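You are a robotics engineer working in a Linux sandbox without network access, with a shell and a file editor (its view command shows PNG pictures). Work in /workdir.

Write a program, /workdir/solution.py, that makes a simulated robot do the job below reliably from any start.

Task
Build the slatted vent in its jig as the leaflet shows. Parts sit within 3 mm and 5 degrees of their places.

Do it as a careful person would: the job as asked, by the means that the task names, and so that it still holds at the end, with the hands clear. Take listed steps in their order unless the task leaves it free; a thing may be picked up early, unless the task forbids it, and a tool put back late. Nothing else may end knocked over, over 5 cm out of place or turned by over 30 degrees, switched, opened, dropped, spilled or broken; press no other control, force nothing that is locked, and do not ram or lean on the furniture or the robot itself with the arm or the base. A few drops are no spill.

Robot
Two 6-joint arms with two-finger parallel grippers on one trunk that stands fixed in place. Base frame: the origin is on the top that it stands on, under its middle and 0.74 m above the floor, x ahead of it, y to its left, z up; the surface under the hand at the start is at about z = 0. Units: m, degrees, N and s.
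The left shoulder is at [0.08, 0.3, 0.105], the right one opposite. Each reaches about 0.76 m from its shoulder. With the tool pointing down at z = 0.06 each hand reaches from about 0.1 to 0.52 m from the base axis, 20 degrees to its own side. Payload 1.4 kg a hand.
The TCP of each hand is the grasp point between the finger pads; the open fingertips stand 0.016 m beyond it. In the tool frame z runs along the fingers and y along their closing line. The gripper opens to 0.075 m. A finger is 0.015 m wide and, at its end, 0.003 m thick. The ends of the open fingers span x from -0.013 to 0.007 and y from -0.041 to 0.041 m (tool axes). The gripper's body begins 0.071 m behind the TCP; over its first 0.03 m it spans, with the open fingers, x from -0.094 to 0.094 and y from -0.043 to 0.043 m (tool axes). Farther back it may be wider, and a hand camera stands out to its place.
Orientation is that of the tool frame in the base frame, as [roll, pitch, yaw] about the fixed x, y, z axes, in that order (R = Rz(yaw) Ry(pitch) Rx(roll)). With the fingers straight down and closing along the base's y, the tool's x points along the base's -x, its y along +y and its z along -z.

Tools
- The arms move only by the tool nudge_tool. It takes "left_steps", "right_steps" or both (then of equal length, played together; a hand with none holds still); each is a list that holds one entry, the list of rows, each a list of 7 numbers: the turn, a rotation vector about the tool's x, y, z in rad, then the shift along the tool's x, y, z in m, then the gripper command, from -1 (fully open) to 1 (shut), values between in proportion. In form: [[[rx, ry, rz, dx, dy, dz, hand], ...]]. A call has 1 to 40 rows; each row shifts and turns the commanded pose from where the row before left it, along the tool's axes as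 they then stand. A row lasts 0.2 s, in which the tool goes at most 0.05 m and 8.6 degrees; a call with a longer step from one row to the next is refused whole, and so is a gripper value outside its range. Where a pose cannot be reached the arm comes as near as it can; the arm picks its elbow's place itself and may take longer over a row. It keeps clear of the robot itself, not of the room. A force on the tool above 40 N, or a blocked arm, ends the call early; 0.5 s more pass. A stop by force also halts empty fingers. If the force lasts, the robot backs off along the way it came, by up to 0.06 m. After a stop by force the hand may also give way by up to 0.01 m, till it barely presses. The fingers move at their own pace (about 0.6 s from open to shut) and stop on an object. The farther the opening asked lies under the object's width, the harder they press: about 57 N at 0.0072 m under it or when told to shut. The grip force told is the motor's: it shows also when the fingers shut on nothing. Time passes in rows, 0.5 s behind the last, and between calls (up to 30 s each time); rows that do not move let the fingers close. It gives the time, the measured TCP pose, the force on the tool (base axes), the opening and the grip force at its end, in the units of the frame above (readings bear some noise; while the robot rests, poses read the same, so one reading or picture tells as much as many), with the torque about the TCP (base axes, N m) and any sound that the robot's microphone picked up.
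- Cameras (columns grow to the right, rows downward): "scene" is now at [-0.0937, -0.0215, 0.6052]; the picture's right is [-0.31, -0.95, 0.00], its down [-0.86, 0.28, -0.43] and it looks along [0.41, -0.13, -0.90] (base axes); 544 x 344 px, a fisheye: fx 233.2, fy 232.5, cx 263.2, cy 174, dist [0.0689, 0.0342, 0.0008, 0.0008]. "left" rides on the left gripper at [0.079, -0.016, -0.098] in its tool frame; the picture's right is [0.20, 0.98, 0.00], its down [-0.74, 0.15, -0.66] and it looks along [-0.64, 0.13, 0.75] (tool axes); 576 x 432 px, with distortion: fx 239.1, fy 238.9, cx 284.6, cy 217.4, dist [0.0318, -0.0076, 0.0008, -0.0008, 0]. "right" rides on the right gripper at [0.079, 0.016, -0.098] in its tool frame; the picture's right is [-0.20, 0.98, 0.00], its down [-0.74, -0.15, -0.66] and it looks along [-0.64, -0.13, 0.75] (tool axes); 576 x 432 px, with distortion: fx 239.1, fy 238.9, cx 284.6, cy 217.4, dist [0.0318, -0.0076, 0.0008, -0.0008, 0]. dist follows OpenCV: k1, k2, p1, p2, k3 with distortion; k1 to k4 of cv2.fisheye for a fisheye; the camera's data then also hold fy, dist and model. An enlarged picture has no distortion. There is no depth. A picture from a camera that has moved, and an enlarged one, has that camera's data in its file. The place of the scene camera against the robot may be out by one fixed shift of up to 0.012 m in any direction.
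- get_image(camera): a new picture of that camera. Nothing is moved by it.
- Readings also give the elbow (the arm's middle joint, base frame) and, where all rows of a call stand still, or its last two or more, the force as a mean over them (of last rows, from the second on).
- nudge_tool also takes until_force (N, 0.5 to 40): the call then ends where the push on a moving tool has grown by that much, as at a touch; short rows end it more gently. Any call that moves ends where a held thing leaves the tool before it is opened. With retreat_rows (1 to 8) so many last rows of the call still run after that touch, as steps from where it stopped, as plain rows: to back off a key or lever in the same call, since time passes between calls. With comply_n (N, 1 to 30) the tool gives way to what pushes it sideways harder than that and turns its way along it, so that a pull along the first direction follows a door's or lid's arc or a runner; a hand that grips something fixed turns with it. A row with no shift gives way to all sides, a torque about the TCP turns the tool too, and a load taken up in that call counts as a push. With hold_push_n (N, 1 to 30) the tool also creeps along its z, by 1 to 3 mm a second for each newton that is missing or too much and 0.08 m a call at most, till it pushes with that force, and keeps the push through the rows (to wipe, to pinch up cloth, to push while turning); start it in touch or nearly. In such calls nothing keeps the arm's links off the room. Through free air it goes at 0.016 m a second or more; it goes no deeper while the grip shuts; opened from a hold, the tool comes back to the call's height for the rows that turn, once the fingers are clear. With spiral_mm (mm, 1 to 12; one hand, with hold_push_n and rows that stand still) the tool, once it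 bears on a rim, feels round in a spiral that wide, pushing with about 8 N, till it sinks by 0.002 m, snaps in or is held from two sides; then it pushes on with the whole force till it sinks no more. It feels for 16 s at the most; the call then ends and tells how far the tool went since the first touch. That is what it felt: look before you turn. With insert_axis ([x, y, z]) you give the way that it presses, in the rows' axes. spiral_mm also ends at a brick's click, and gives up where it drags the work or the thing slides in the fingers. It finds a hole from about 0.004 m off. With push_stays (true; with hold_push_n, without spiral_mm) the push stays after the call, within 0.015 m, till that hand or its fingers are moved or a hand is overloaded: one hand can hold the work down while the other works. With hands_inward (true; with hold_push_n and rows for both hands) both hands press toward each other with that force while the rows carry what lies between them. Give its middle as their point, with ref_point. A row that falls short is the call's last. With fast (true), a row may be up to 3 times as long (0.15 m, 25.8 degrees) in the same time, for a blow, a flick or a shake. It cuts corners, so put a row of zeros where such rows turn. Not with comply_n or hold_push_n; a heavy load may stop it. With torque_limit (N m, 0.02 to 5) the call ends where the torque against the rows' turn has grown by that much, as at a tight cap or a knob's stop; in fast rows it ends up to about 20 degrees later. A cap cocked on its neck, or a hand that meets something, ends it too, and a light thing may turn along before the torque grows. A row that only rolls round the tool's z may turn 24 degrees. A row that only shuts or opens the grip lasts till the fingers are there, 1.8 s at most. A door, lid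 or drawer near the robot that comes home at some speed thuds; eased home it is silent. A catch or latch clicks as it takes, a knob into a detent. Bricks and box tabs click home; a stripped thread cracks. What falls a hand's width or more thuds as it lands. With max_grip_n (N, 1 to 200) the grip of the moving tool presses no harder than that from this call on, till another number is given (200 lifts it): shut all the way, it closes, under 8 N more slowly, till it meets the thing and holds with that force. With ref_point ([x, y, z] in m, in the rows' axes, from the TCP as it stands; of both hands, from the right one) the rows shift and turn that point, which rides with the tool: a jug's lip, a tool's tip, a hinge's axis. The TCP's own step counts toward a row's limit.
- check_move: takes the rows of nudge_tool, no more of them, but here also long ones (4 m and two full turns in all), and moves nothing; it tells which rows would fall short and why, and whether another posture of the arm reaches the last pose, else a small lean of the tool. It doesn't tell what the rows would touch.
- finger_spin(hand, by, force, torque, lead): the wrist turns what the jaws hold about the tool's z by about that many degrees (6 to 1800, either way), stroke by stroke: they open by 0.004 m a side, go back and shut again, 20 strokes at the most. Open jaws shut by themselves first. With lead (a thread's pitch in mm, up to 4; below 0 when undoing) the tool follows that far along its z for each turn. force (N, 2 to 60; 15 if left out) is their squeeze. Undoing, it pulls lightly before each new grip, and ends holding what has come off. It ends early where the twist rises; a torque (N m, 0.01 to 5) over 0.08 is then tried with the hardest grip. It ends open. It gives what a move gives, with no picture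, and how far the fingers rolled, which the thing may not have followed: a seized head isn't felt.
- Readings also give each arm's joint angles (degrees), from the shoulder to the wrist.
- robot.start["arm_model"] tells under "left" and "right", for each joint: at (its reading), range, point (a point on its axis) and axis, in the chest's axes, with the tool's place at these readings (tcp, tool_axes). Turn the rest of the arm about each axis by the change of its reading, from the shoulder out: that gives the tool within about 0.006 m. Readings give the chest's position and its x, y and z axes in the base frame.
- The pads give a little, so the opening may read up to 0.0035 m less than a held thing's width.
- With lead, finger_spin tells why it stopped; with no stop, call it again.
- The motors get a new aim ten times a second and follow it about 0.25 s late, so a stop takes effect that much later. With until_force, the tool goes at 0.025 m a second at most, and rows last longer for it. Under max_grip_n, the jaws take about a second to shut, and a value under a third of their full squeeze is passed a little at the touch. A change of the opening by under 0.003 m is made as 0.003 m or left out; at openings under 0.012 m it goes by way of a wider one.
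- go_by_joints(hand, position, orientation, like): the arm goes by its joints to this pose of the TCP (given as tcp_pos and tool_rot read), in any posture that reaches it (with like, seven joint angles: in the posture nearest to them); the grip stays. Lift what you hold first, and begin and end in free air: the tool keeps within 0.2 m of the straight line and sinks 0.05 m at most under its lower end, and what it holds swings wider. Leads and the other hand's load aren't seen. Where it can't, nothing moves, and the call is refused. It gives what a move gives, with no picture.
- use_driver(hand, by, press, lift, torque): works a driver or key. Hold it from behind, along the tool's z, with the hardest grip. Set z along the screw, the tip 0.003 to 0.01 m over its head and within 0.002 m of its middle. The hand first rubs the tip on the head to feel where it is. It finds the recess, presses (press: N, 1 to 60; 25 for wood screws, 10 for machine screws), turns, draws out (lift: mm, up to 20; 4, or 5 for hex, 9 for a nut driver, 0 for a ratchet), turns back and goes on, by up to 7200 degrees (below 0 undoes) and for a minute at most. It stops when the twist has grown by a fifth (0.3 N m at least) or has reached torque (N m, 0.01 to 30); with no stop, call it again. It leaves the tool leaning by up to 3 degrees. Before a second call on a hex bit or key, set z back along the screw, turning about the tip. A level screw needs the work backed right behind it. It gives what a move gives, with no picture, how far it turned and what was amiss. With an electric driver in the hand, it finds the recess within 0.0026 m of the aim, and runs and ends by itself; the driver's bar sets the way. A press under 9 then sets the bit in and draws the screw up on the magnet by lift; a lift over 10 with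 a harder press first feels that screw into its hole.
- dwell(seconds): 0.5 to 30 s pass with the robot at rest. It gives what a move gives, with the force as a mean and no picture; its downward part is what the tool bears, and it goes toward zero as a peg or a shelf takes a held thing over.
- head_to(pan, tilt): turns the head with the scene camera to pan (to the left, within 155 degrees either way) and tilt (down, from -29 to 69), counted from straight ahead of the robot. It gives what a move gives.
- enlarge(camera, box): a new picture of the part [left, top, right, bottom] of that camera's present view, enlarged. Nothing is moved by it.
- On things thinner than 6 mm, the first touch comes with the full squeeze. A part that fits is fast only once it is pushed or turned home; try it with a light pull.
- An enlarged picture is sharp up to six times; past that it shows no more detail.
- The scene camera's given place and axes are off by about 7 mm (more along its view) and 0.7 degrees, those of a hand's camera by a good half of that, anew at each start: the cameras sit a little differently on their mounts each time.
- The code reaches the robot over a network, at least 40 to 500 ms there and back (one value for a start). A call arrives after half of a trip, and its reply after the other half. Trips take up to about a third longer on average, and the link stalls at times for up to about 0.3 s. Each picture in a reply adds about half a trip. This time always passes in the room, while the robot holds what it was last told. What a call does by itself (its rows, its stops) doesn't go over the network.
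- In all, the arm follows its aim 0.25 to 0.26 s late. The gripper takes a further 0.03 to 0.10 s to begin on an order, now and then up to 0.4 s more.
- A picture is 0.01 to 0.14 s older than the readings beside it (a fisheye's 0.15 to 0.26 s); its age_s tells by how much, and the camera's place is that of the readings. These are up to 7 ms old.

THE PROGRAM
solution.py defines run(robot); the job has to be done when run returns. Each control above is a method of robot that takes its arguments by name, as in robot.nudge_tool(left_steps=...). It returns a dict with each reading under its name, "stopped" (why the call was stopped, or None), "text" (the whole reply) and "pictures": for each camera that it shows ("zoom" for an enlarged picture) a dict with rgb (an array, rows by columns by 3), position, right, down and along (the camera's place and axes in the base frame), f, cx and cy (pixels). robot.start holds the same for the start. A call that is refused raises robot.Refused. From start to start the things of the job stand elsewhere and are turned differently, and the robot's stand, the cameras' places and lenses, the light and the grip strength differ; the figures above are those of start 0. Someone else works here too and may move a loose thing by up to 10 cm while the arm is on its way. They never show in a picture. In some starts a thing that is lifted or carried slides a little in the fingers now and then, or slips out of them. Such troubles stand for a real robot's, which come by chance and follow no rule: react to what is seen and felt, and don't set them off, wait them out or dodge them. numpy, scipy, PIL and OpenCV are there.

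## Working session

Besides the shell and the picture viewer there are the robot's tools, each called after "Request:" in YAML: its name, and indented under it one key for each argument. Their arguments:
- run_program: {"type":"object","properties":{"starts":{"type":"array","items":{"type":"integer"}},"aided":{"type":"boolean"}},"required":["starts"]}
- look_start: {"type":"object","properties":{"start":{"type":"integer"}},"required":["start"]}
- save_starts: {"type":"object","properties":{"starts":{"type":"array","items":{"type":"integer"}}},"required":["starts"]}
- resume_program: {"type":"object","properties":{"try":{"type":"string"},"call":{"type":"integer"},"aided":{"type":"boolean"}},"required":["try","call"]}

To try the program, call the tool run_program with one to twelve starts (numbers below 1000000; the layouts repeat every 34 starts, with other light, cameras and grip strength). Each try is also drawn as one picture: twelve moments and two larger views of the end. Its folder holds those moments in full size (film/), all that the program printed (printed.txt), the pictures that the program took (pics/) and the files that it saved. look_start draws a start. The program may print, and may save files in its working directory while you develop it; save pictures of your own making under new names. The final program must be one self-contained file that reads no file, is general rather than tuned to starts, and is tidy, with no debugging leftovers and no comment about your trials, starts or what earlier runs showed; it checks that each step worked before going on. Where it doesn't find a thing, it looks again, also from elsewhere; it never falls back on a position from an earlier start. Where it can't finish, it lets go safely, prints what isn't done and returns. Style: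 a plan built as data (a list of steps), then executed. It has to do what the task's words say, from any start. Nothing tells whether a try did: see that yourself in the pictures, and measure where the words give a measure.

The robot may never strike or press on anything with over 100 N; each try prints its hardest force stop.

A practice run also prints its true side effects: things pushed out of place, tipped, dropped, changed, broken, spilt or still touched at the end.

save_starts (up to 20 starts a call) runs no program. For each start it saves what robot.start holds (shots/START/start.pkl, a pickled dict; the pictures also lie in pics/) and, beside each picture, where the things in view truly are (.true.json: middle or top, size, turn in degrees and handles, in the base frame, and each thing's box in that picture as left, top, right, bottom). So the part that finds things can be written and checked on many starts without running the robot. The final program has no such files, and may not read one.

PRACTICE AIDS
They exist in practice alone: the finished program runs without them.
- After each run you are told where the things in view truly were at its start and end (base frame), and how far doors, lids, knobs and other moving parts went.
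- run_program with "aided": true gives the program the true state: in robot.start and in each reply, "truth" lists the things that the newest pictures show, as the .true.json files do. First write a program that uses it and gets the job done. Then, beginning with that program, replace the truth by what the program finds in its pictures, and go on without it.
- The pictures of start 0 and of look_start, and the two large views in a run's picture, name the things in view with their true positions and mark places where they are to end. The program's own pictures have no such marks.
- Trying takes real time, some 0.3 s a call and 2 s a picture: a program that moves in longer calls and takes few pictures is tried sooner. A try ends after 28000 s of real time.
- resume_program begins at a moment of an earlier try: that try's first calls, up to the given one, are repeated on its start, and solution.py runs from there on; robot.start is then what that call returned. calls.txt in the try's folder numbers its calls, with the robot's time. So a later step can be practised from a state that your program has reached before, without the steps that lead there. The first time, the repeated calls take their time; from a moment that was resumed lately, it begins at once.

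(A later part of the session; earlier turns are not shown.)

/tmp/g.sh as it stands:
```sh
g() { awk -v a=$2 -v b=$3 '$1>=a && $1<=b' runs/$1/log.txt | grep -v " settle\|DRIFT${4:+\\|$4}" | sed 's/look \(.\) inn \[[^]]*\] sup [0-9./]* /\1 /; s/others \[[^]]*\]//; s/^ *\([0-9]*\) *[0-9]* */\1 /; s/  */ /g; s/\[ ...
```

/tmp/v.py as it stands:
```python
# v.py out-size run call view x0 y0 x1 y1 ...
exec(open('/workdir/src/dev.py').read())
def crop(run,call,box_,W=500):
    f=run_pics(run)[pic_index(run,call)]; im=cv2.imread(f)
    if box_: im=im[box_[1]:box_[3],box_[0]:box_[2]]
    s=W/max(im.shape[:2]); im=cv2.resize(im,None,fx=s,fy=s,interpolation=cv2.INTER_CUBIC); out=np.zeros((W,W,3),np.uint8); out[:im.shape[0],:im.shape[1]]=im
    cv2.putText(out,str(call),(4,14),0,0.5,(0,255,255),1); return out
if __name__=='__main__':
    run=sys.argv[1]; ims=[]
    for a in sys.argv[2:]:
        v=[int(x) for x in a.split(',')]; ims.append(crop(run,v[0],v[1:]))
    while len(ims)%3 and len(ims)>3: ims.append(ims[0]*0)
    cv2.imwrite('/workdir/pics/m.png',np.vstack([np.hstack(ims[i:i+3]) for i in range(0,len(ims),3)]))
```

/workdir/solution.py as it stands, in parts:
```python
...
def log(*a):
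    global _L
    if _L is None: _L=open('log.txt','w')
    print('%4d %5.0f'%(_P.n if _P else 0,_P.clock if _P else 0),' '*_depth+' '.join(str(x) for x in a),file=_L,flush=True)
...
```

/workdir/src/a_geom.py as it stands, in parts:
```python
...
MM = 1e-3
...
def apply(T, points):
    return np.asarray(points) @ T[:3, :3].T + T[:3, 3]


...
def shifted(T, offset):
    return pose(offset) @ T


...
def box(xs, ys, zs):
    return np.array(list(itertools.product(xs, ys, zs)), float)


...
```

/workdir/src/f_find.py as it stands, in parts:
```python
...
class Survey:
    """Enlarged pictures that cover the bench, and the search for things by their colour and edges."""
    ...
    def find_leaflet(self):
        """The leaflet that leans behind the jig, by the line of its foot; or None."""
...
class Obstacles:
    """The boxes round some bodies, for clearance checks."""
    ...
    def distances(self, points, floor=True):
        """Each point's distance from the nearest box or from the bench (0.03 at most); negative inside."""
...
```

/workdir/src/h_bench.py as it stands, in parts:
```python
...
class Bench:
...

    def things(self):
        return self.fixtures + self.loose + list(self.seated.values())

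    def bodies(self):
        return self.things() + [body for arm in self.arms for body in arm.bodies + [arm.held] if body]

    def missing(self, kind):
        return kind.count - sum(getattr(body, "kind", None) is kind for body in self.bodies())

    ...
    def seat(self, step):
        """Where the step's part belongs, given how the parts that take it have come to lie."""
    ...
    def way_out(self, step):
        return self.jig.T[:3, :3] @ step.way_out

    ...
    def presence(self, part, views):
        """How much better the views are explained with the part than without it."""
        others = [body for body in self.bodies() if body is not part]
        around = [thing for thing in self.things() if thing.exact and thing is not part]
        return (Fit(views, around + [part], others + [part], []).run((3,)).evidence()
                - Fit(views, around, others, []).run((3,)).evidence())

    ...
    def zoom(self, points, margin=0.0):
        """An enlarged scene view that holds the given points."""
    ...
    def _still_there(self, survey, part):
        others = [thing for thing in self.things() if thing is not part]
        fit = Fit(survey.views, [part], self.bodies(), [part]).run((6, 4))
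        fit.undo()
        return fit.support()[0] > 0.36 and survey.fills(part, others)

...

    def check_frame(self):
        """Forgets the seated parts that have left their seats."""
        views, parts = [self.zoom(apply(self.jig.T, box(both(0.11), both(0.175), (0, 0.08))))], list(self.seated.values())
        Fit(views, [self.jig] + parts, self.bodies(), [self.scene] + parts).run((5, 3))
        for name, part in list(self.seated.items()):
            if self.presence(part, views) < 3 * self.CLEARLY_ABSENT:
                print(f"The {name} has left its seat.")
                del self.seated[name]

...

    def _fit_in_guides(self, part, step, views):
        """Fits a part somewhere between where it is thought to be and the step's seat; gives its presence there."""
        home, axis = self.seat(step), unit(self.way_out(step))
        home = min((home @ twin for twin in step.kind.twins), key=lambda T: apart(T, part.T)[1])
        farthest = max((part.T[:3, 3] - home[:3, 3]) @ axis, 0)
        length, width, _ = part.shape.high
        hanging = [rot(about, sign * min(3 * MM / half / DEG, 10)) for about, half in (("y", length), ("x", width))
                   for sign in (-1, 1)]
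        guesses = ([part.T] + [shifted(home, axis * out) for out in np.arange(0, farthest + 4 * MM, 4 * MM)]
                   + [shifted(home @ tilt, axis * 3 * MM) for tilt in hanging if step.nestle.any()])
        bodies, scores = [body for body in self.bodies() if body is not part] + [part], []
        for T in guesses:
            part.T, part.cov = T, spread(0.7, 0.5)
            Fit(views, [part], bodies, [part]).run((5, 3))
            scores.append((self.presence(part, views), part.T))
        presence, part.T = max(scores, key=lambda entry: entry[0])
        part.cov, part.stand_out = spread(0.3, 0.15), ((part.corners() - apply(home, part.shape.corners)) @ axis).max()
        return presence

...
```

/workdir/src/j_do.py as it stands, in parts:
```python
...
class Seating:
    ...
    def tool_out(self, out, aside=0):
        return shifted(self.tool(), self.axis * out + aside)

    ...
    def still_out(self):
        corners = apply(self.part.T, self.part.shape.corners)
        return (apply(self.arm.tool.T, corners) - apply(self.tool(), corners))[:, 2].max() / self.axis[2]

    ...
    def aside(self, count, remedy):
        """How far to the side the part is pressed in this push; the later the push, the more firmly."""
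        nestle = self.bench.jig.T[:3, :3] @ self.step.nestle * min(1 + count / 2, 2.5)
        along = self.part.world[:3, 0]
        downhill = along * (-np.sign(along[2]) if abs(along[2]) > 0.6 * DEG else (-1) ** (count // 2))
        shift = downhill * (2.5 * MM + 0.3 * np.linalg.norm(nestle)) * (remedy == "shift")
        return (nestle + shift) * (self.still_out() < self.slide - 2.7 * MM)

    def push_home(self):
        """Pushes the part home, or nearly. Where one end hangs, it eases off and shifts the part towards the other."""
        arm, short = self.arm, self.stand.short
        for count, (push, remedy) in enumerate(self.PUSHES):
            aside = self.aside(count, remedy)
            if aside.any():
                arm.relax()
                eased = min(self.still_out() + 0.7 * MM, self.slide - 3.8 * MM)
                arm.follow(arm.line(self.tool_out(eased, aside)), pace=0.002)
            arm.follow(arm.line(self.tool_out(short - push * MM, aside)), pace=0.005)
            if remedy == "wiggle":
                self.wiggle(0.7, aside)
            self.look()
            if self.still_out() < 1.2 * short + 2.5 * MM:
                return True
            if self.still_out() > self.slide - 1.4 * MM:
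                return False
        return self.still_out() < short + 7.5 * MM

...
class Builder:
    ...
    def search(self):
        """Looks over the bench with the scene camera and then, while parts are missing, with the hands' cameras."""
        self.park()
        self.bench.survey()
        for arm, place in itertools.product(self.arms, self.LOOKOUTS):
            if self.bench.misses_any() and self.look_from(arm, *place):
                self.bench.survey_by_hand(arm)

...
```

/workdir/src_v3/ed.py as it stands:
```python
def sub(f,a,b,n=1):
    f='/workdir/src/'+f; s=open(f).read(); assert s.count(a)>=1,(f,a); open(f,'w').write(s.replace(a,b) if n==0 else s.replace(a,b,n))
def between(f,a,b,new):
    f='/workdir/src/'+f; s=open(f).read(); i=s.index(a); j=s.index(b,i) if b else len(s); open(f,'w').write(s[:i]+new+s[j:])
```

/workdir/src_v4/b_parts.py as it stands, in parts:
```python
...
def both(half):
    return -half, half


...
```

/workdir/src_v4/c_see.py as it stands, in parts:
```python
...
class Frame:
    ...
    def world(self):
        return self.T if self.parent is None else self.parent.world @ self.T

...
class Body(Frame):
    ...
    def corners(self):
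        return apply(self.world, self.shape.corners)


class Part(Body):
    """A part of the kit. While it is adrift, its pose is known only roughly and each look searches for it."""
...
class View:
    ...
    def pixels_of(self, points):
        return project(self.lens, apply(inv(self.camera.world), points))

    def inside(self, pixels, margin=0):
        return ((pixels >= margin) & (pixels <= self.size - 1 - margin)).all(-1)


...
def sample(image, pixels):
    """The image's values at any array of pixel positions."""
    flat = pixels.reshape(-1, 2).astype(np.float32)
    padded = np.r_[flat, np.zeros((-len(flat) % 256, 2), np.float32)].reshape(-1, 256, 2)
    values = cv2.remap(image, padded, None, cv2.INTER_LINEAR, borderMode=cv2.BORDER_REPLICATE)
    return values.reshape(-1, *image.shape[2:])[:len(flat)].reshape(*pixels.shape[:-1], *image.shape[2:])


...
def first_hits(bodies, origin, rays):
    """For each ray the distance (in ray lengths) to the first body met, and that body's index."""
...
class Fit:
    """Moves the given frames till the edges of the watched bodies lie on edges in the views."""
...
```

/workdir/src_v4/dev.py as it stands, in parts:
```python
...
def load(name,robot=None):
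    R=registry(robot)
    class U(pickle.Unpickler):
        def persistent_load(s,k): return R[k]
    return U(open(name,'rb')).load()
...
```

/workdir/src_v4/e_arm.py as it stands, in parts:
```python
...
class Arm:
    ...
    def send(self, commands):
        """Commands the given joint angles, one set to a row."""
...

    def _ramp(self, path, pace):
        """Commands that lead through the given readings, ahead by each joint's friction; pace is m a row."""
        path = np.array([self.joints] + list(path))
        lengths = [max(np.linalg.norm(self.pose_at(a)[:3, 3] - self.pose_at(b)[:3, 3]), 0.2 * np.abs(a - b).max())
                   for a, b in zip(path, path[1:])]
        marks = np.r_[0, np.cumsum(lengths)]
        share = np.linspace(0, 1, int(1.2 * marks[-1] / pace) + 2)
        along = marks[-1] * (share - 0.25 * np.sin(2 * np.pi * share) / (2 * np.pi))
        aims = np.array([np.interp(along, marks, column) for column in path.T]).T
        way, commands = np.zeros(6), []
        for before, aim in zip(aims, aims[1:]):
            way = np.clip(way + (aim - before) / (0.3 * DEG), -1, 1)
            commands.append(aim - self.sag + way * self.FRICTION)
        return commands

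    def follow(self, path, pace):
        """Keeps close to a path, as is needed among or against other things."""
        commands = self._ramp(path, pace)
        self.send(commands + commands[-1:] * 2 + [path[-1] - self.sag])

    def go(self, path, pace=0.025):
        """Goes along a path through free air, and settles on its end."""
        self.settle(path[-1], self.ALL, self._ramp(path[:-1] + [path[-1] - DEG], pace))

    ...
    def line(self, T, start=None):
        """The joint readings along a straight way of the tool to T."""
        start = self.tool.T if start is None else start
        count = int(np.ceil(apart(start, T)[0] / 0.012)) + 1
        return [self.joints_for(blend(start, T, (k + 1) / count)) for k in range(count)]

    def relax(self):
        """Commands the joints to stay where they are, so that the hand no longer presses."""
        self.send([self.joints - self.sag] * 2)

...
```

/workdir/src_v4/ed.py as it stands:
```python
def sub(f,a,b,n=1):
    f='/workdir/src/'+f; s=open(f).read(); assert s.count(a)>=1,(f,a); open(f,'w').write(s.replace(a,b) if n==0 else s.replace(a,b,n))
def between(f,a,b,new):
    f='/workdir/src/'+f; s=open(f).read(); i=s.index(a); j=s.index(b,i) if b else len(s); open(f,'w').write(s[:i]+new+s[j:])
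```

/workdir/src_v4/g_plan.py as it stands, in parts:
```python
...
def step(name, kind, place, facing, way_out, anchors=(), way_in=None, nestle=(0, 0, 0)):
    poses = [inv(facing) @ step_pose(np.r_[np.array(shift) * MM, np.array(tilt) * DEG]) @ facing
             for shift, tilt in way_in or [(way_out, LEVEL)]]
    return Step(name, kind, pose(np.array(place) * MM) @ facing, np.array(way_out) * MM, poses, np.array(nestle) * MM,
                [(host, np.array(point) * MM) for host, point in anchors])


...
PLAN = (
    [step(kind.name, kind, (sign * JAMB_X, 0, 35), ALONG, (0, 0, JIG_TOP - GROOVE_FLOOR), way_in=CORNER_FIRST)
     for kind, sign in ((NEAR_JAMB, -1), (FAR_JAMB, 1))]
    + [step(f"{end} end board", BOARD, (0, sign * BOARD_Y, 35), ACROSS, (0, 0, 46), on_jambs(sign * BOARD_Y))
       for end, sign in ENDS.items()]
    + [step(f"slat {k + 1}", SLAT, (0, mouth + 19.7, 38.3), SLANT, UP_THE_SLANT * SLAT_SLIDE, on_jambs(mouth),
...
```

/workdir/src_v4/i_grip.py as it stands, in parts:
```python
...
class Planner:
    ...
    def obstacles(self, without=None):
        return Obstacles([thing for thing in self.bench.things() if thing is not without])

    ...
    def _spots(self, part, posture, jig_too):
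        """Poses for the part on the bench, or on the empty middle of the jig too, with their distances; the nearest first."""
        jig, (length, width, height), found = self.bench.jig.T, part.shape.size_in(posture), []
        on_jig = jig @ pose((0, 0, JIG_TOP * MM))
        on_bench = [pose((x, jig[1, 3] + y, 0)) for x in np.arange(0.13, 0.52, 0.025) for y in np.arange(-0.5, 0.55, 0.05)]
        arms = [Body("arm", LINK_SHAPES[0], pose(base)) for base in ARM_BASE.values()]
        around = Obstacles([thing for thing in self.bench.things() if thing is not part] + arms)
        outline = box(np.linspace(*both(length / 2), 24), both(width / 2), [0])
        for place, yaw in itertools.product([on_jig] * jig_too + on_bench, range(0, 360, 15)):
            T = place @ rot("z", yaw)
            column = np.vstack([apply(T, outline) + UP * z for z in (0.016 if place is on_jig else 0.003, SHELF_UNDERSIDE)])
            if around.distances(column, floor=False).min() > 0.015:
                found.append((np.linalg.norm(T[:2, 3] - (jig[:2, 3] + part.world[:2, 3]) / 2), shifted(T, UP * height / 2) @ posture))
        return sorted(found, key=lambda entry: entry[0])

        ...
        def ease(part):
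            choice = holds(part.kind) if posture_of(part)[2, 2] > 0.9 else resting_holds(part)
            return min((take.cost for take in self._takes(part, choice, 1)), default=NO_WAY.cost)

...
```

View /workdir/pics/m.png

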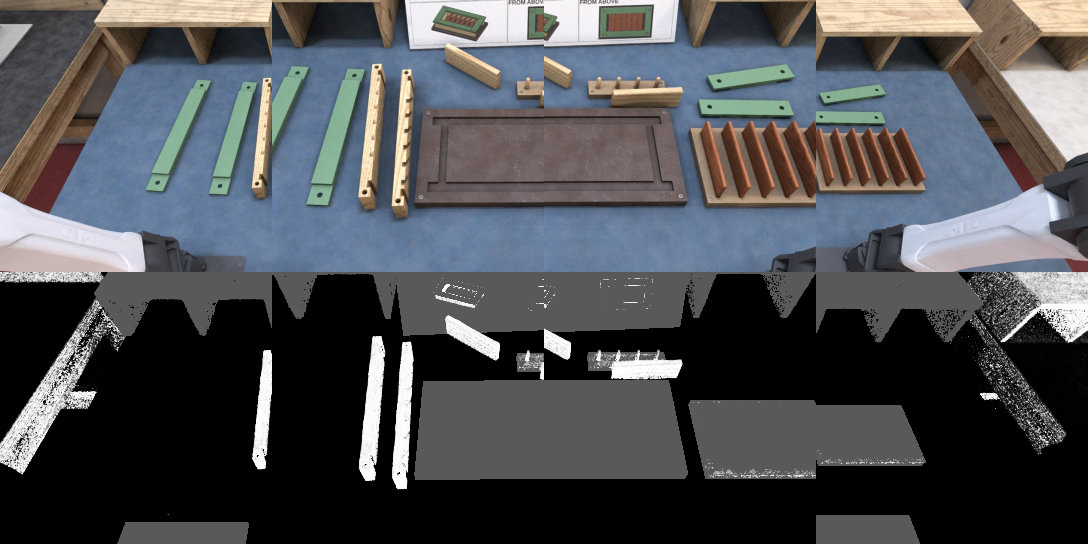

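```bash
cd /workdir && cat > /tmp/e.py <<'E'
exec(open('/workdir/src/ed.py').read())
between('f_find.py','    def fills(','    def find_leaflet(','''    def colour_seen(self, part, others):
        """How well the part's colour shows where it should stand out from what is behind it; None if that is nowhere."""
        inner, colour, values = apply(part.world, 0.7 * part.shape.points[::4]), part.shape.colour, []
        is_alike = np.array([body.shape.colour == colour for body in others] + [False])
        for view, odds in zip(self.views, self.odds):
            eye, pixels = view.camera.world[:3, 3], view.pixels_of(inner)
            distance, behind = first_hits(others, eye, inner - eye)
            shown = view.inside(pixels) & (distance > 1) & ~is_alike[behind]
            values += list(sample(odds[colour] + odds["holder"] * (colour == "pine"), pixels)[shown])
        return np.mean(values) if len(values) > 10 else None

    def fills(self, part, known):
        """Whether the part's colour shows where the part should, and no known thing takes its place."""
        overlap = -Obstacles(known).distances(apply(part.world, 0.7 * part.shape.points[::4])).min()
        return overlap < 1.5 * MM and (self.colour_seen(part, known) or 0) > 0.6

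''')
E
python3 /tmp/e.py; cat > /tmp/c1.py <<'E'
# colour_seen for every step's seat on all overview surveys (seated or not)
exec(open('/workdir/src/dev.py').read())
for run in sys.argv[1:]:
    fs=sorted(glob.glob(f'/workdir/runs/{run}/survey_*.pkl'),key=lambda f:int(f.split('_')[-1][:-4])); last=-1
    for f in fs:
        B,views=load(f)
        if len(views)<2 or len(B.seated)==last or not B.seated: continue
        last=len(B.seated); S=Survey(views,[],B.jig); out=[]
        for st in PLAN[:last+1]:
            p=B.seated.get(st.name); m='' if p else '| '
            p=p or Part(st.kind,B.seat(st)); c=S.colour_seen(p,[b for b in B.bodies() if b is not p]); out.append(m+('--' if c is None else '%.0f'%(c*100)))
        print(run,f.split('_')[-1][:-4],' '.join(out),flush=True)
E
python3 /tmp/c1.py $(ls runs | grep "^02[01]")
```

```text
020_start14 747 95 59 96 88 98 99 98 98 94 98 -- -- 100 99 100 100 100 | 0
020_start17 758 98 29 68 84 97 97 100 100 100 100 -- -- 100 100 100 100 100 | 1
020_start18 758 100 61 100 86 99 99 98 97 100 98 -- -- 100 98 100 100 100 | 0
021_start10 144 100 99 | 3
021_start10 225 100 99 100 | 2
021_start10 549 100 91 97 100 100 100 99 100 98 | 2
021_start11 343 100 87 99 100 100 100 99 | 0
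021_start11 638 100 88 99 86 99 100 100 99 99 97 -- -- -- -- | 0
021_start13 118 100 | 5
021_start13 349 100 100 100 | 4
021_start13 639 100 96 100 80 99 100 100 99 99 98 | --
021_start13 848 100 96 100 81 100 100 100 100 99 99 -- | 18
021_start13 1052 100 93 100 77 98 100 99 99 99 100 -- -- | --
021_start13 1217 100 92 100 80 99 100 100 99 99 100 -- 100 -- | 23
021_start16 146 100 100 | 4
021_start16 528 100 88 97 99 99 100 99 100 100 100 -- 100 | --
021_start16 644 100 87 97 100 100 100 99 100 99 99 -- 100 -- | 41
021_start17 646 98 69 74 87 99 100 100 99 100 99 100 -- 100 -- 100 | 0
021_start17 740 94 32 66 85 99 99 100 100 100 100 -- -- 100 100 100 100 100 | 2
021_start18 569 100 87 100 87 100 99 99 100 100 98 -- -- -- | --
021_start19 206 100 99 100 | 3
021_start2 344 100 81 100 100 99 100 98 | 18
021_start2 671 100 67 100 75 99 100 97 99 100 99 -- -- -- -- | 0
021_start3 153 100 100 | 5
021_start3 655 89 89 91 89 98 100 99 96 100 99 100 -- 100 -- 100 | 0
021_start4 147 100 99 4 | 3
021_start4 470 100 89 6 65 99 99 99 | 35
021_start4 2230 97 82 -- 39 98 97 95 -- -- 82 -- -- -- 96 89 100 100 | 32
021_start4 2637 98 97 -- 50 100 100 96 92 -- 98 100 -- -- -- 100 100 100 100
021_start4 2884 99 76 -- 51 100 100 97 100 -- 97 99 -- -- 98 100 100 100 | 0
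021_start5 156 99 98 | 2
021_start5 347 99 92 76 100 99 100 | 0
021_start5 933 99 65 76 87 99 100 100 99 98 98 -- -- -- -- | 0
021_start8 190 100 100 100 | 4
021_start8 698 100 93 97 89 97 97 98 96 98 96 100 -- 100 -- 100 | 0
```

```bash
cd /workdir && cat > /tmp/e.py <<'E'
exec(open('/workdir/src/ed.py').read())
sub('f_find.py','''    def colour_seen(self, part, others):
        """How well the part's colour shows where it should stand out from what is behind it; None if that is nowhere."""''','''    def colour_seen(self, part, others, if_nowhere):
        """How well the part's colour shows (0 to 1) where it should stand out from what is behind it."""''')
sub('f_find.py','if len(values) > 10 else None','if len(values) > 10 else if_nowhere')
sub('f_find.py','(self.colour_seen(part, known) or 0) > 0.6','self.colour_seen(part, known, 0) > 0.6')
between('h_bench.py','    def check_frame(','    def _fit_in_guides(','''    def _frame_survey(self):
        return Survey([self.zoom(apply(self.jig.T, box(both(0.12), both(0.19), (0, 0.08))))], [], self.jig)

    def check_frame(self):
        """Forgets the seated parts that have left their seats."""
        survey, parts = self._frame_survey(), list(self.seated.values())
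        Fit(survey.views, [self.jig] + parts, self.bodies(), [self.scene] + parts).run((5, 3))
        for name, part in list(self.seated.items()):
            if (self.presence(part, survey.views) < 3 * self.CLEARLY_ABSENT
                    or survey.colour_seen(part, self.bodies(but=part), 1) < 0.15):
                print(f"The {name} has left its seat.")
                del self.seated[name]

    def find_in_seat(self, step, least):
        """Counts a missing part as seated if its colour shows in the step's guides, and its presence is above `least`."""
        if step.name not in self.seated and self.missing(step.kind) > 0:
            part = Part(step.kind, shifted(self.seat(step), self.way_out(step) * 0.8))
            if (self._fit_in_guides(part, step, [self.zoom(part.corners(), 0.04)]) > least
                    and self._frame_survey().colour_seen(part, self.bodies(), 1) > 0.6):
                self.seated[step.name] = part

''')
sub('h_bench.py','''    def things(self):
        return self.fixtures + self.loose + list(self.seated.values())

    def bodies(self):
        return self.things() + [body for arm in self.arms for body in arm.bodies + [arm.held] if body]
''','''    def things(self, but=None):
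        return [thing for thing in self.fixtures + self.loose + list(self.seated.values()) if thing is not but]

    def bodies(self, but=None):
        return self.things(but) + [body for arm in self.arms for body in arm.bodies + [arm.held] if body]
''')
sub('h_bench.py','''        others = [body for body in self.bodies() if body is not part]
        around = [thing for thing in self.things() if thing.exact and thing is not part]
''','''        others, around = self.bodies(but=part), [thing for thing in self.things(but=part) if thing.exact]
''')
sub('h_bench.py','''        others = [thing for thing in self.things() if thing is not part]
        fit = Fit(survey''','''        fit = Fit(survey''')
sub('h_bench.py','survey.fills(part, others)','survey.fills(part, self.things(but=part))')
sub('h_bench.py','[body for body in self.bodies() if body is not part] + [part], []','self.bodies(but=part) + [part], []')
sub('i_grip.py','Obstacles([thing for thing in self.bench.things() if thing is not without])','Obstacles(self.bench.things(but=without))')
sub('i_grip.py','Obstacles([thing for thing in self.bench.things() if thing is not part] + arms)','Obstacles(self.bench.things(but=part) + arms)')
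E
python3 /tmp/e.py; grep "SEATED\|==== STEP" runs/021_start4/log.txt | sed -n '22,40p' | cut -c1-170; python3 - <<'E'
import json,glob
last=None
for f in sorted(glob.glob('/workdir/runs/021_start4/lk/*.json')):
    n=int(f[-9:-5])
    if n<1000 or n>1500: continue
    T=[(t['name'],t['centre'],t.get('yaw'),t.get('tilt')) for t in json.load(open(f)) if ('long facing' in t['name'] or 'jamb' in t['name']) and t['centre'][0]<.3 and abs(t['centre'][1])<.15]
    k=[(round(t[1][0]/.003),t[2]) for t in T]
    if k!=last and len(T)>1: print(n,T); last=k
E
```

```text
 902  1711 ==== STEP far left dowel real 1749s
 937  1770  SEATED far left dowel out -0.2 est-true [ 0.2  0.7 -0.2] y-45.0 t0 [ -0.0   0.1  -0.2| 0.03 -0.15  0.07]
 937  1770 ==== STEP near right dowel real 1802s
 977  1828  SEATED near right dowel out -0.1 est-true [-0.5 -0.2 -0.1] y-30.0 t0 [ -0.3  -0.6  -0.1| 0.01  0.09  0.00]
 977  1828 ==== STEP far right dowel real 1850s
1023  1892  SEATED far right dowel out -0.1 est-true [ 0.9  0.  -0.1] y-135.0 t0 [ -0.3  -0.4  -0.1| 0.20 -0.31 -0.07]
1023  1892 ==== STEP near long facing real 1905s
1060  1952  SEATED near long facing out 0.5 est-true [-0.4 -0.1  0.3] y-90.0 t0 [ -1.2   0.9   0.3| 0.07 -0.25  0.08]
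1060  1952 ==== STEP far long facing real 1956s
1107  2019  SEATED far long facing out 0.4 est-true [ 0.  -0.5  0.2] y-90.0 t0 [ -0.2  -0.5   0.2|-0.06  0.17 -0.33]
1107  2019 ==== STEP left short facing real 2004s
1169  2119  SEATED left short facing out 0.5 est-true [-0.1  0.4  0.3] y-90.0 t0 [ -0.1   0.8   0.3| 0.10  0.12 -0.13]
1169  2119 ==== STEP right short facing real 2080s
2394  4021  SEATED right short facing out 8.8 est-true [-0.  -0.3  0.2] y-90.0 t3 [ -1.0  -1.7   4.2|-0.16  2.98  0.23]
2409  4053  SEATED right short facing out 10.5 est-true [ 0.3 -0.2 -0.2] y-91.0 t2 [ -1.7  -2.6   7.8| 0.24 -1.74 -0.67]
2422  4082  SEATED right short facing out 10.2 est-true [ 0.4 -0.1 -0.7] y-91.0 t2 [ -1.6  -3.5   7.3| 0.12 -1.88 -1.11]
2435  4110  SEATED right short facing out 10.2 est-true [ 0.  -0.4 -0.6] y-91.0 t2 [ -2.0  -3.8   7.4| 0.06 -1.80 -1.39]
2648  4451  SEATED right short facing out 6.1 est-true [ 0.6  1.5 -3.4] y-93.0 t2 [ -0.4  -1.9   4.6| 0.18 -0.99 -0.39]
2661  4480  SEATED right short facing out 10.7 est-true [ 0.  -0.1 -0.2] y-93.0 t2 [ -2.0  -4.5   7.8| 0.31 -1.86 -2.99]
1036 [('near jamb', [0.243, -0.1, 0.035], -90.0, 0), ('long facing', [0.245, -0.099, 0.112], -90.0, 1)]
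1040 [('near jamb', [0.243, -0.1, 0.035], -90.0, 0), ('long facing', [0.242, -0.1, 0.088], -90.0, 1)]
1043 [('near jamb', [0.243, -0.1, 0.035], -90.0, 0), ('long facing', [0.241, -0.102, 0.087], -90.0, 1)]
1046 [('near jamb', [0.243, -0.1, 0.035], -90.0, 0), ('long facing', [0.242, -0.1, 0.085], -89.0, 1)]
1049 [('near jamb', [0.243, -0.1, 0.035], -90.0, 0), ('long facing', [0.243, -0.101, 0.085], -90.0, 1)]
```

```bash
cd /workdir && source /tmp/g.sh; W=150 g 021_start4 1192 1236 " go \| opening" | head -60; python3 /tmp/v.py 021_start4 $(awk '$1>1195 && $1<1225 && $NF=="enlarge"{print $1}' runs/021_start4/calls.txt | head -6)
```

```text
1194 r held 0.63/153 [0.3 -0.0 0.5|-1.00 0.30 -0.47] seat [-0.7 -0.3 15.3| 0.07 -0.52 -0.02] est-true [-0.4 -0. 0.3] y-91.0 t1
1197 r held 0.63/153 [0.2 -0.0 0.6|-0.94 0.22 -0.45] seat [0.3 1.0 16.2| 0.13 -0.94 0.19] est-true [0.6 -0.7 0.2] y-90.0 t2
1200 r held 0.62/153 [0.3 0.0 0.5|-0.91 0.24 -0.40] seat [1.5 -0.2 17.1| 0.36 -1.14 0.07] est-true [-0.2 0.1 0.1] y-90.0 t2
1203 r held 0.63/153 [0.2 0.1 0.6|-0.94 0.23 -0.36] seat [0.4 0.6 16.8| 0.30 -1.03 0.14] est-true [-0.2 -0.1 -0.2] y-90.0 t1
1204 lower 13.6 mm, short 1.1 F[-1. -1. 1.]
1206 r held 0.60/139 [0.3 -0.0 0.5|-0.76 0.23 -0.36] seat [-1.0 0.2 4.3|-0.36 1.82 0.22] est-true [0.3 -0.5 0.3] y-90.0 t2
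1206 PUSH_HOME
1208 follow  F[-1. -1. 1.]
1209 follow  F[-0. 1. 7.]
1211 r held 0.64/152 [0.2 -0.2 0.7|-0.53 2.10 0.00] seat [4.4 -1.9 9.2| 0.68 0.11 0.26] est-true [-1.3 -0.6 -0.8] y-90.0 t0
1211 BACK_OUT
1212 follow  F[-0. -0. 1.]
1212 ENTER
1216 r held 0.64/159 [0.3 0.0 0.7|-0.53 2.13 0.31] seat [2.7 -0.8 18.1| 0.73 -1.97 -0.09] est-true [-0. -0.6 0.1] y-91.0 t2
1219 r held 0.63/158 [0.2 0.1 0.6|-0.49 2.24 0.26] seat [1.9 0.8 18.0| 0.68 -1.86 0.06] est-true [0.2 0.1 0. ] y-91.0 t2
1222 r held 0.63/157 [0.2 -0.1 0.5|-0.50 2.31 0.24] seat [0.2 -0.4 17.2| 0.31 -1.45 -0.14] est-true [-0.4 -0.1 0.2] y-91.0 t2
1225 r held 0.63/158 [0.3 -0.1 0.5|-0.55 2.19 0.19] seat [-0.4 0.2 17.0| 0.36 -1.39 0.03] est-true [-0.1 -0.5 -0. ] y-91.0 t2
1228 r held 0.63/158 [0.3 -0.0 0.6|-0.46 2.18 0.26] seat [2.1 -0.0 18.3| 0.64 -1.99 0.06] est-true [-0.6 0.2 0.3] y-91.0 t2
1231 r held 0.64/158 [0.2 -0.0 0.6|-0.55 2.25 0.23] seat [0.0 -0.8 17.8| 0.43 -1.58 -0.23] est-true [0.3 -0.5 -0.2] y-91.0 t2
1232 lower 14.4 mm, short 2.1 F[-2. 0. 4.]
1234 r held 0.61/152 [0.2 0.0 0.5|-0.45 2.27 0.27] seat [-0.8 -0.9 5.0|-0.33 1.16 -0.17] est-true [-0.5 -0.7 -0. ] y-91.0 t2
1234 PUSH_HOME
1236 follow  F[1. 1. 1.]
```

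View /workdir/pics/m.png

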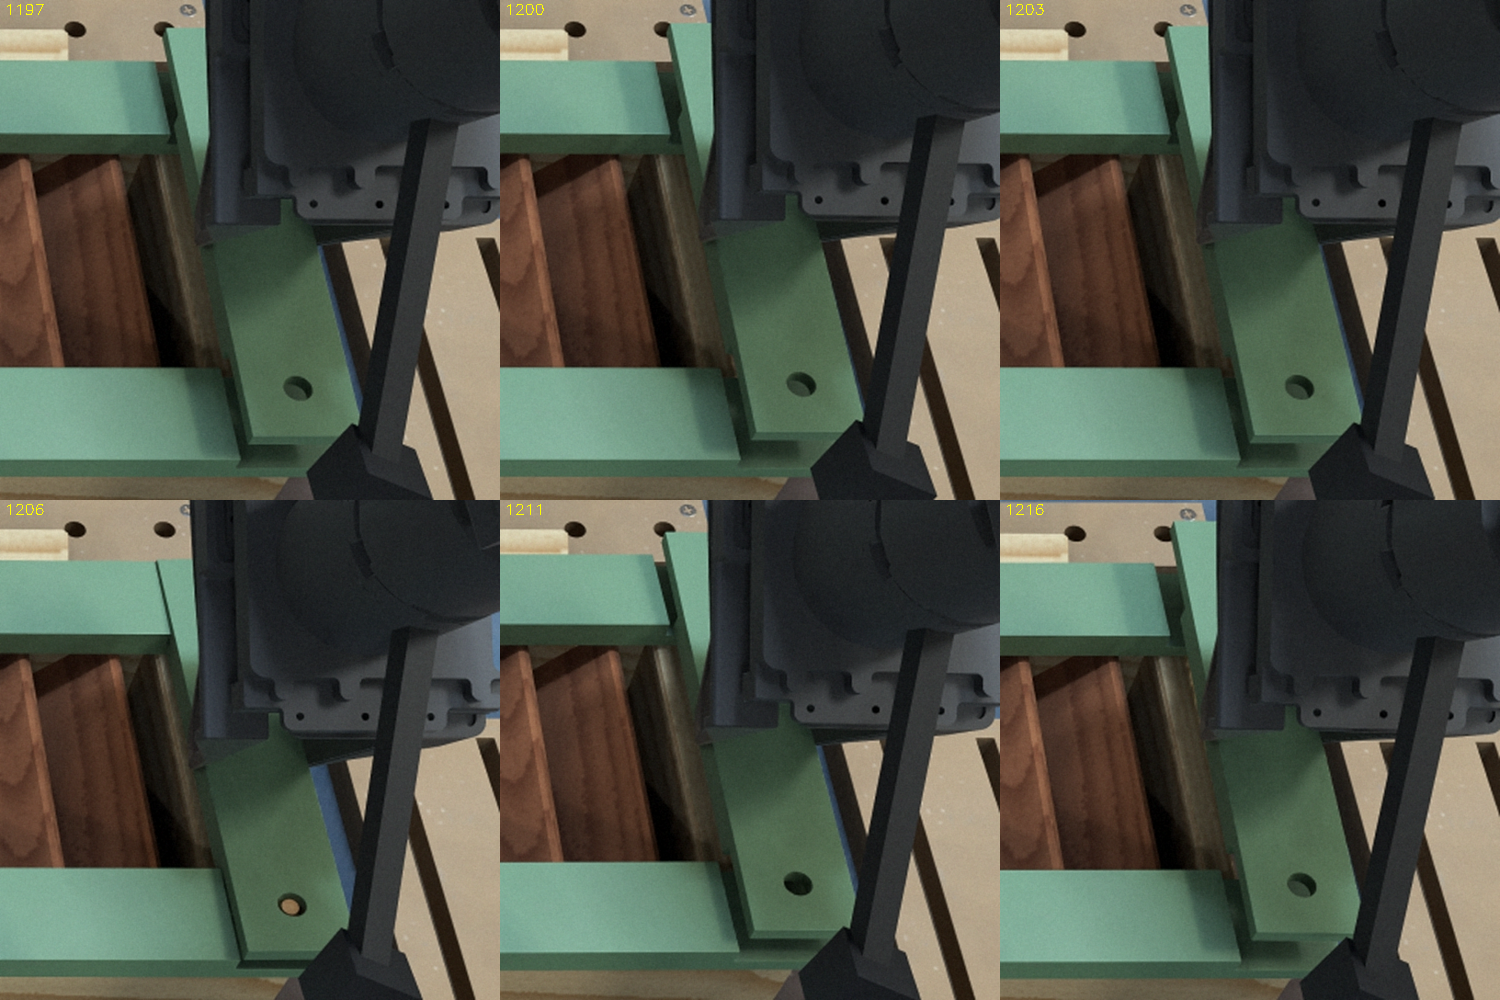

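```bash
cd /workdir && cat > /tmp/ph.py <<'E'
import sys,re,glob
# compact push_home traces: seat vector before and after each look
for pat in sys.argv[2:]:
  for f in sorted(glob.glob(f'/workdir/runs/{pat}/log.txt')):
    cur=None; last=None; out=[]; on=False
    for l in open(f):
        if '==== STEP' in l: cur=l.split('STEP ')[1].split(' real')[0]
        if not cur or sys.argv[1] not in cur: continue
        m=re.search(r'seat \[([^|]*)\|([^\]]*)\]',l)
        if m:
            a=[float(x) for x in m.group(1).split()]; b=[float(x) for x in m.group(2).split()]
            last='(%.0f %.0f %.1f|%.1f)'%(*a,b[1] if 'short' in cur else b[0])
            if on: out.append(last)
        if 'PUSH_HOME' in l: on=True; out.append(cur[0]+':'+last)
        if 'BACK_OUT' in l: on=False; out.append('BACK')
        if 'SEATED' in l: on=False; out.append('ok'+l.split(' out ')[1].split()[0])
        if 'SET_DOWN' in l: break
    print(f.split('/')[-2],' '.join(out)[:520])
E
python3 /tmp/ph.py "short facing" "021*"; awk '$1>=1203 && $1<=1212' runs/021_start4/log.txt | cut -c1-200 | grep -v look
```

```text
021_start10 
021_start11 l:(-1 -2 6.9|-0.3) (1 -2 6.8|-0.9) (1 -2 5.7|-0.2) (1 -0 -0.1|0.1) ok0.8 r:(-0 -0 2.4|1.3) (-0 -1 0.7|-0.3) ok0.4
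021_start13 
021_start16 
021_start17 l:(-0 -0 3.5|0.2) (-0 0 0.1|0.1) ok0.3 r:(-1 -0 3.7|1.3) (1 -1 3.4|-2.4) (1 -1 4.0|-1.8) (-0 -1 0.6|-0.7) ok0.3
021_start18 
021_start19 
021_start2 l:(-0 -0 5.9|0.1) (0 1 0.1|0.1) ok0.3 r:(-1 -0 4.3|1.2) (-0 -1 -0.3|0.3) ok-0.3
021_start3 l:(1 1 4.1|-0.5) (1 -0 -0.1|-0.3) ok0.0 r:(-1 1 5.8|0.1) (0 -1 -0.3|-0.1) ok-0.3
021_start4 l:(0 -0 6.0|0.1) (0 -0 2.7|2.4) (0 0 2.7|1.7) (1 0 0.4|-0.5) ok0.5 r:(-1 0 4.3|1.8) (4 -2 9.2|0.1) BACK r:(-1 -1 5.0|1.2) (3 -2 9.1|0.1) BACK BACK r:(-0 0 4.4|0.7) (4 -3 8.9|-0.1) BACK
021_start5 l:(0 0 2.5|0.2) (0 0 -0.5|0.3) ok-0.3 r:(0 -1 1.4|1.0) (-0 -0 0.4|-0.4) ok0.0
021_start8 l:(0 -1 5.0|0.0) (0 -0 -0.0|0.1) ok-0.2 r:(-1 -1 2.3|1.2) (-0 -0 -0.2|-0.3) ok-0.4
1204  2181  lower 13.6 mm, short 1.1 others [-0.11  3.1   0.01 -0.02  0.05  0.06] F[-1. -1.  1.]
1206  2181  PUSH_HOME
1208  2186  follow miss [-0.11 -1.   -0.26  0.62 -0.02  0.16] F[-1. -1.  1.]
1209  2188  follow miss [-0.09 -1.05 -1.27  0.33  0.08  0.12] F[-0.  1.  7.]
1211  2188  BACK_OUT
1212  2191  follow miss [ 0.01 -1.14  0.29  0.    0.07  0.3 ] F[-0. -0.  1.]
1212  2191  ENTER
```

```bash
cd /workdir && cat > /tmp/fr.py <<'E'
import glob,re,numpy as np,collections
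np.set_printoptions(precision=1,suppress=True,linewidth=200)
for f in sorted(glob.glob('/workdir/runs/02[01]*/log.txt')):
    D=collections.defaultdict(list); hand=None; st=0
    for l in open(f):
        if ' PICK ' in l: hand='l' if ' left cost' in l else 'r'; st=1
        if ' INSERT ' in l: st=0
        if 'WITHDRAW' in l: st=2
        m=re.search(r'follow miss \[([^\]]*)\]',l)
        if m and st: D[hand,st].append([float(x) for x in m.group(1).split()]); st=0
    print(f.split('/')[-2],' '.join('%s%d %s±%.1f'%(k[0],k[1],np.median(v,0)[1:4],np.std(np.array(v)[:,1])) for k,v in sorted(D.items())))
E
python3 /tmp/fr.py
```

```text
020_start0 l1 [ 0.   0.3 -0.2]±0.5 l2 [ 0.1  0.1 -0.2]±0.3 r1 [0.  0.3 0. ]±0.6 r2 [-0.3  0.3  0. ]±0.4
020_start1 l1 [-0.2  0.3 -0. ]±0.8 l2 [-0.1 -0.1  0. ]±0.3 r1 [-0.4  0.5 -0.3]±0.6 r2 [-0.2  0.4 -0. ]±0.4
020_start12 l1 [-0.7  0.4  0. ]±0.1 l2 [ 0.1  0.1 -0.2]±0.3 r1 [-0.   0.1  0. ]±0.6 r2 [-0.3  0.2  0.1]±0.3
020_start14 l1 [-0.1  0.5 -0.2]±0.4 l2 [-0.2  0.1 -0. ]±0.4 r1 [-0.4  0.5 -0.3]±0.5 r2 [-0.1  0.2 -0. ]±0.4
020_start15 l1 [-0.2  0.5 -0.2]±0.3 l2 [-0.  -0.  -0.1]±0.4 r1 [-0.7  0.2 -0.1]±0.6 r2 [-0.5  0.2  0.1]±0.3
020_start16 l1 [ 0.6 -0.3 -0.1]±0.4 l2 [-0.3  0.  -0. ]±0.4 r1 [-0.5  0.2 -0.1]±0.6 r2 [-0.2  0.2 -0.2]±0.2
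020_start17 l1 [-0.3  0.2  0. ]±0.4 l2 [-0.   0.   0.1]±0.4 r1 [-0.5  0.5 -0.2]±0.6 r2 [-0.1  0.2  0.1]±0.3
020_start18 l1 [ 0.1  0.4 -0.1]±0.5 l2 [-0.   0.5  0. ]±0.3 r1 [-0.1  0.2 -0.1]±0.7 r2 [-0.2  0.3 -0.1]±0.5
020_start4 l1 [-0.3  0.8  0.1]±0.3 l2 [ 0.2  0.6 -0.3]±0.4 r1 [0.1 0.4 0. ]±0.7 r2 [-0.3  0.3  0.1]±0.5
020_start6 l1 [-1.   0.7  0.1]±0.4 l2 [-0.   0.5 -0.4]±0.4 r1 [0.3 0.1 0.1]±0.8 r2 [-0.3  0.3 -0.1]±0.4
020_start7 l1 [0.1 0.4 0.1]±0.5 l2 [-0.  -0.3 -0.1]±0.4 r1 [-0.3  0.3 -0. ]±0.5 r2 [-0.2  0.   0.1]±0.3
020_start9 l1 [ 0.   0.5 -0.2]±0.4 l2 [-0.1  0.4 -0.1]±0.2 r1 [-0.3  0.2  0. ]±0.5 r2 [-0.4  0.2 -0. ]±0.3
021_start10 l1 [-0.1  0.2  0.2]±0.5 l2 [-0.   0.1 -0.2]±0.4 r1 [-0.7  0.2 -0.1]±0.4 r2 [-0.3 -0.1  0.1]±0.2
021_start11 l1 [-0.1  0.4 -0. ]±0.5 l2 [-0.4  0.5 -0.1]±0.5 r1 [-0.3  0.2 -0. ]±0.5 r2 [-0.3  0.1  0.1]±0.3
021_start13 l1 [0.1 0.2 0.1]±0.3 l2 [-0.1 -0.   0.1]±0.3 r1 [-0.6  0.5 -0.1]±0.3 r2 [-0.3  0.1 -0.2]±0.3
021_start16 l1 [ 0.3 -0.  -0.1]±0.4 l2 [-0.4  0.1  0.1]±0.3 r1 [-0.3  0.3 -0.1]±0.5 r2 [-0.2  0.3 -0.1]±0.4
021_start17 l1 [-0.1  0.3 -0.1]±0.4 l2 [-0.3  0.5 -0.1]±0.3 r1 [-0.1  0.7 -0.2]±0.5 r2 [-0.1  0.4 -0.1]±0.4
021_start18 l1 [-0.3  0.7  0.1]±0.6 l2 [ 0.1  0.1 -0. ]±0.4 r1 [-0.5  0.3 -0.1]±0.6 r2 [-0.3  0.3 -0. ]±0.4
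021_start19 l1 [-0.1  0.4  0.1]±0.3 l2 [-0.3 -0.3 -0. ]±0.8 r1 [0.8 0.1 0.4]±0.0
021_start2 l1 [-0.5  0.5  0.2]±0.4 l2 [-0.1  0.2 -0.1]±0.4 r1 [-0.2  0.5  0. ]±0.5 r2 [-0.3  0.3 -0. ]±0.5
021_start3 l1 [-0.1  0.2  0.1]±0.5 l2 [-0.2  0.2 -0.2]±0.3 r1 [-0.7  0.2 -0. ]±0.7 r2 [-0.4  0.2 -0.1]±0.3
021_start4 l1 [-0.5  0.8 -0.3]±0.2 l2 [-0.3  0.4 -0.2]±0.4 r1 [-0.1  0.2  0.1]±0.7 r2 [-0.3  0.4 -0. ]±0.8
021_start5 l1 [-0.2  0.3 -0. ]±0.5 l2 [ 0.1 -0.1  0. ]±0.4 r1 [-0.4  0.2 -0.2]±0.7 r2 [-0.4  0.2  0. ]±0.5
021_start8 l1 [ 0.1  0.4 -0.2]±0.4 l2 [-0.3  0.4 -0.2]±0.3 r1 [-0.3  0.4  0. ]±0.6 r2 [-0.1  0.4  0. ]±0.3
```

```bash
cd /workdir && cat > /tmp/e.py <<'E'
exec(open('/workdir/src/ed.py').read())
sub('e_arm.py','def _ramp(self, path, pace):','def _ramp(self, path, pace, friction=FRICTION):')
sub('e_arm.py','commands.append(aim - self.sag + way * self.FRICTION)','commands.append(aim - self.sag + way * friction)')
sub('e_arm.py','''    def go(self, path, pace=0.025):''','''    def ease(self, T):
        """Takes the load off the hand and moves it a little towards T; it may end too low, but hardly too high."""
        self.relax()
        commands = self._ramp(self.line(T), 0.002, self.FRICTION * np.where(self.SHOULDER, 0.5, 1))
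        self.send(commands + commands[-1:])

    def go(self, path, pace=0.025):''')
sub('j_do.py','''            aside = self.aside(count, remedy)
            if aside.any():
                arm.relax()
                eased = min(self.still_out() + 0.7 * MM, self.slide - 3.8 * MM)
                arm.follow(arm.line(self.tool_out(eased, aside)), pace=0.002)
            arm.follow(''','''            aside = self.aside(count, remedy)
            if count and aside.any():
                arm.ease(self.tool_out(min(self.still_out() + 0.7 * MM, self.slide - 3.8 * MM), aside))
            aside *= self.still_out() < self.slide - 2.7 * MM
            arm.follow(''')
sub('j_do.py','''        return (nestle + shift) * (self.still_out() < self.slide - 2.7 * MM)''','''        return nestle + shift''')
E
python3 /tmp/e.py; source /tmp/g.sh; W=170 g 021_start4 1278 1330 " go \| opening" | head -40
```

```text
1278 follow  F[-2. -0. -2.]
1278 RECOVER
1280 SET_DOWN [155. -158. 6.] right cost 0.2 z [0.62 -0.01 -0.78] tip [-0. 0. 0.] tilt 0 open 47 short 2
1282 r held 0.72/80 [0.0 0.2 0.3| 0.03 -0.19 0.09] seat [19.7 -0.5 69.9| 0.16 -3.33 -1.89] est-true [-0.2 -0.5 -0.1] y-2.0 t3
1282 ENTER
1286 r held 0.76/157 [-0.3 0.4 0.5| 0.06 -0.15 0.14] seat [15.4 3.1 34.5| 2.26 -4.41 -0.15] est-true [-0.6 0.1 0.5] y0.0 t5
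1289 r held 0.78/136 [-0.2 0.4 0.4| 0.08 -0.13 0.12] seat [17.4 6.6 36.2| 2.85 -5.12 0.13] est-true [-0.6 0.6 0.2] y0.0 t6
1292 r held 0.74/135 [-0.3 0.3 0.3| 0.07 -0.03 0.04] seat [16.1 7.8 36.5| 3.01 -4.67 -0.14] est-true [0.1 -0.1 0.5] y0.0 t6
1295 r held 0.75/133 [-0.3 0.3 0.3| 0.07 -0.01 0.07] seat [13.9 9.7 36.6| 3.00 -4.46 0.16] est-true [-0.1 -0.3 0.6] y0.0 t6
1298 r held 0.75/134 [-0.3 0.3 0.3| 0.06 -0.04 0.07] seat [14.0 8.5 36.3| 2.98 -4.42 0.04] est-true [0. -0.4 0.3] y0.0 t6
1301 r held 0.73/132 [-0.3 0.4 0.4| 0.06 -0.08 0.09] seat [13.8 11.4 37.4| 3.33 -4.36 0.14] est-true [-0.2 -0.5 0.3] y0.0 t6
1302 lower 35.9 mm, short 15.6 F[0. -2. -0.]
1304 r held 0.79/150 [-0.2 0.4 0.3| 0.08 -0.09 0.12] seat [2.9 1.9 12.5|-2.78 2.77 -0.10] est-true [-0.1 -0.1 0.5] y0.0 t4
1305 wiggle 0.7 F[-0. -2. 0.]
1306 lower 2.0 mm, short 2.1 F[1. -2. -1.]
1308 r held 0.79/150 [-0.2 0.4 0.4| 0.08 -0.10 0.10] seat [2.8 1.8 12.5|-2.82 2.77 -0.12] est-true [-0.2 -0.1 0.5] y0.0 t4
1309 wiggle 1.3 F[1. -2. 0.]
1310 lower 2.0 mm, short 2.0 F[-1. -1. -1.]
1312 r held 0.79/149 [-0.2 0.4 0.4| 0.09 -0.09 0.09] seat [2.7 1.9 12.5|-2.85 2.79 -0.11] est-true [-0.3 -0.1 0.5] y0.0 t4
1312 BACK_OUT
1313 follow  F[1. -0. 1.]
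1313 ENTER
1317 r held 0.68/131 [-0.2 0.3 0.4| 0.05 -0.11 0.06] seat [24.4 22.2 57.1| 9.76 -12.08 0.07] est-true [-0.6 0.3 0.1] y-1.0 t16
1320 r held 0.69/131 [-0.2 0.2 0.3| 0.04 -0.09 0.02] seat [24.8 20.0 55.9| 9.43 -12.07 0.07] est-true [-0.2 0.1 0.9] y-1.0 t16
1323 r held 0.71/133 [-0.2 0.3 0.4| 0.01 -0.10 0.07] seat [22.1 17.2 53.5| 8.80 -11.20 -0.18] est-true [0.1 0.2 0.5] y-1.0 t15
1326 r held 0.72/133 [-0.1 0.3 0.4| 0.04 -0.15 0.10] seat [21.0 16.2 52.3| 8.47 -11.22 0.17] est-true [0. 0.2 0.3] y-1.0 t14
1329 r held 0.72/133 [-0.1 0.3 0.4| 0.04 -0.16 0.12] seat [17.7 13.8 50.5| 8.10 -10.27 0.15] est-true [-0.3 0.9 0.5] y-1.0 t13
```

```bash
cd /workdir && awk '$1>=1280 && $1<=1296' runs/021_start4/log.txt | grep -v look | cut -c1-200; ls runs/021_start4 | grep -v "^state\|^survey"; sed -n 1281,1286p runs/021_start4/calls.txt | cut -c1-300; python3 /tmp/v.py 021_start4 1286 1285 1317
```

```text
1280  2279  SET_DOWN [ 155. -158.    6.] right cost 0.2 z [ 0.62 -0.01 -0.78] tip [-0.  0.  0.] tilt 0 open 47 short 2
1281  2295   go r n 4 miss [-1.22  1.53 -5.95  2.73  2.32 -0.95]
1282  2295   DRIFT [  2.2   0.4  -0.7| 0.04 -0.23 -0.13]
1282  2295   ENTER
1283  2299   go r n 1 miss [-2.23  0.78 -4.49  1.67  0.2  -2.17]
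1284  2301   settle [ 2.22  0.    0.   -0.02 -0.15  2.23] left [ 2.09  0.    0.   -1.12  0.11  2.29]
1287  2304   settle [ 2.18  0.    0.   -1.57  0.28  2.51] left [ 1.62  0.   -0.   -0.37  0.03  2.1 ]
1290  2307   settle [ 1.57  0.    0.   -0.45  0.17  2.17] left [ 0.99  0.   -0.   -0.2   0.27  1.22]
1293  2310   settle [ 1.16  0.    0.   -0.27  0.19  1.26] left [ 0.05  0.   -0.    0.03 -0.02  0.49]
1296  2313   settle [ 0.08  0.    0.   -0.06 -0.1   0.44] left [ 0.62  0.   -0.   -0.41  0.19  0.82]
calls.txt
film
film.png
lk
log.txt
ov
pics
printed.txt
solution.py
1281 2295.1 s nudge_tool
1282 2295.2 s get_image
1283 2298.8 s nudge_tool
1284 2300.6 s nudge_tool
1285 2300.8 s get_image
1286 2301.2 s enlarge
```

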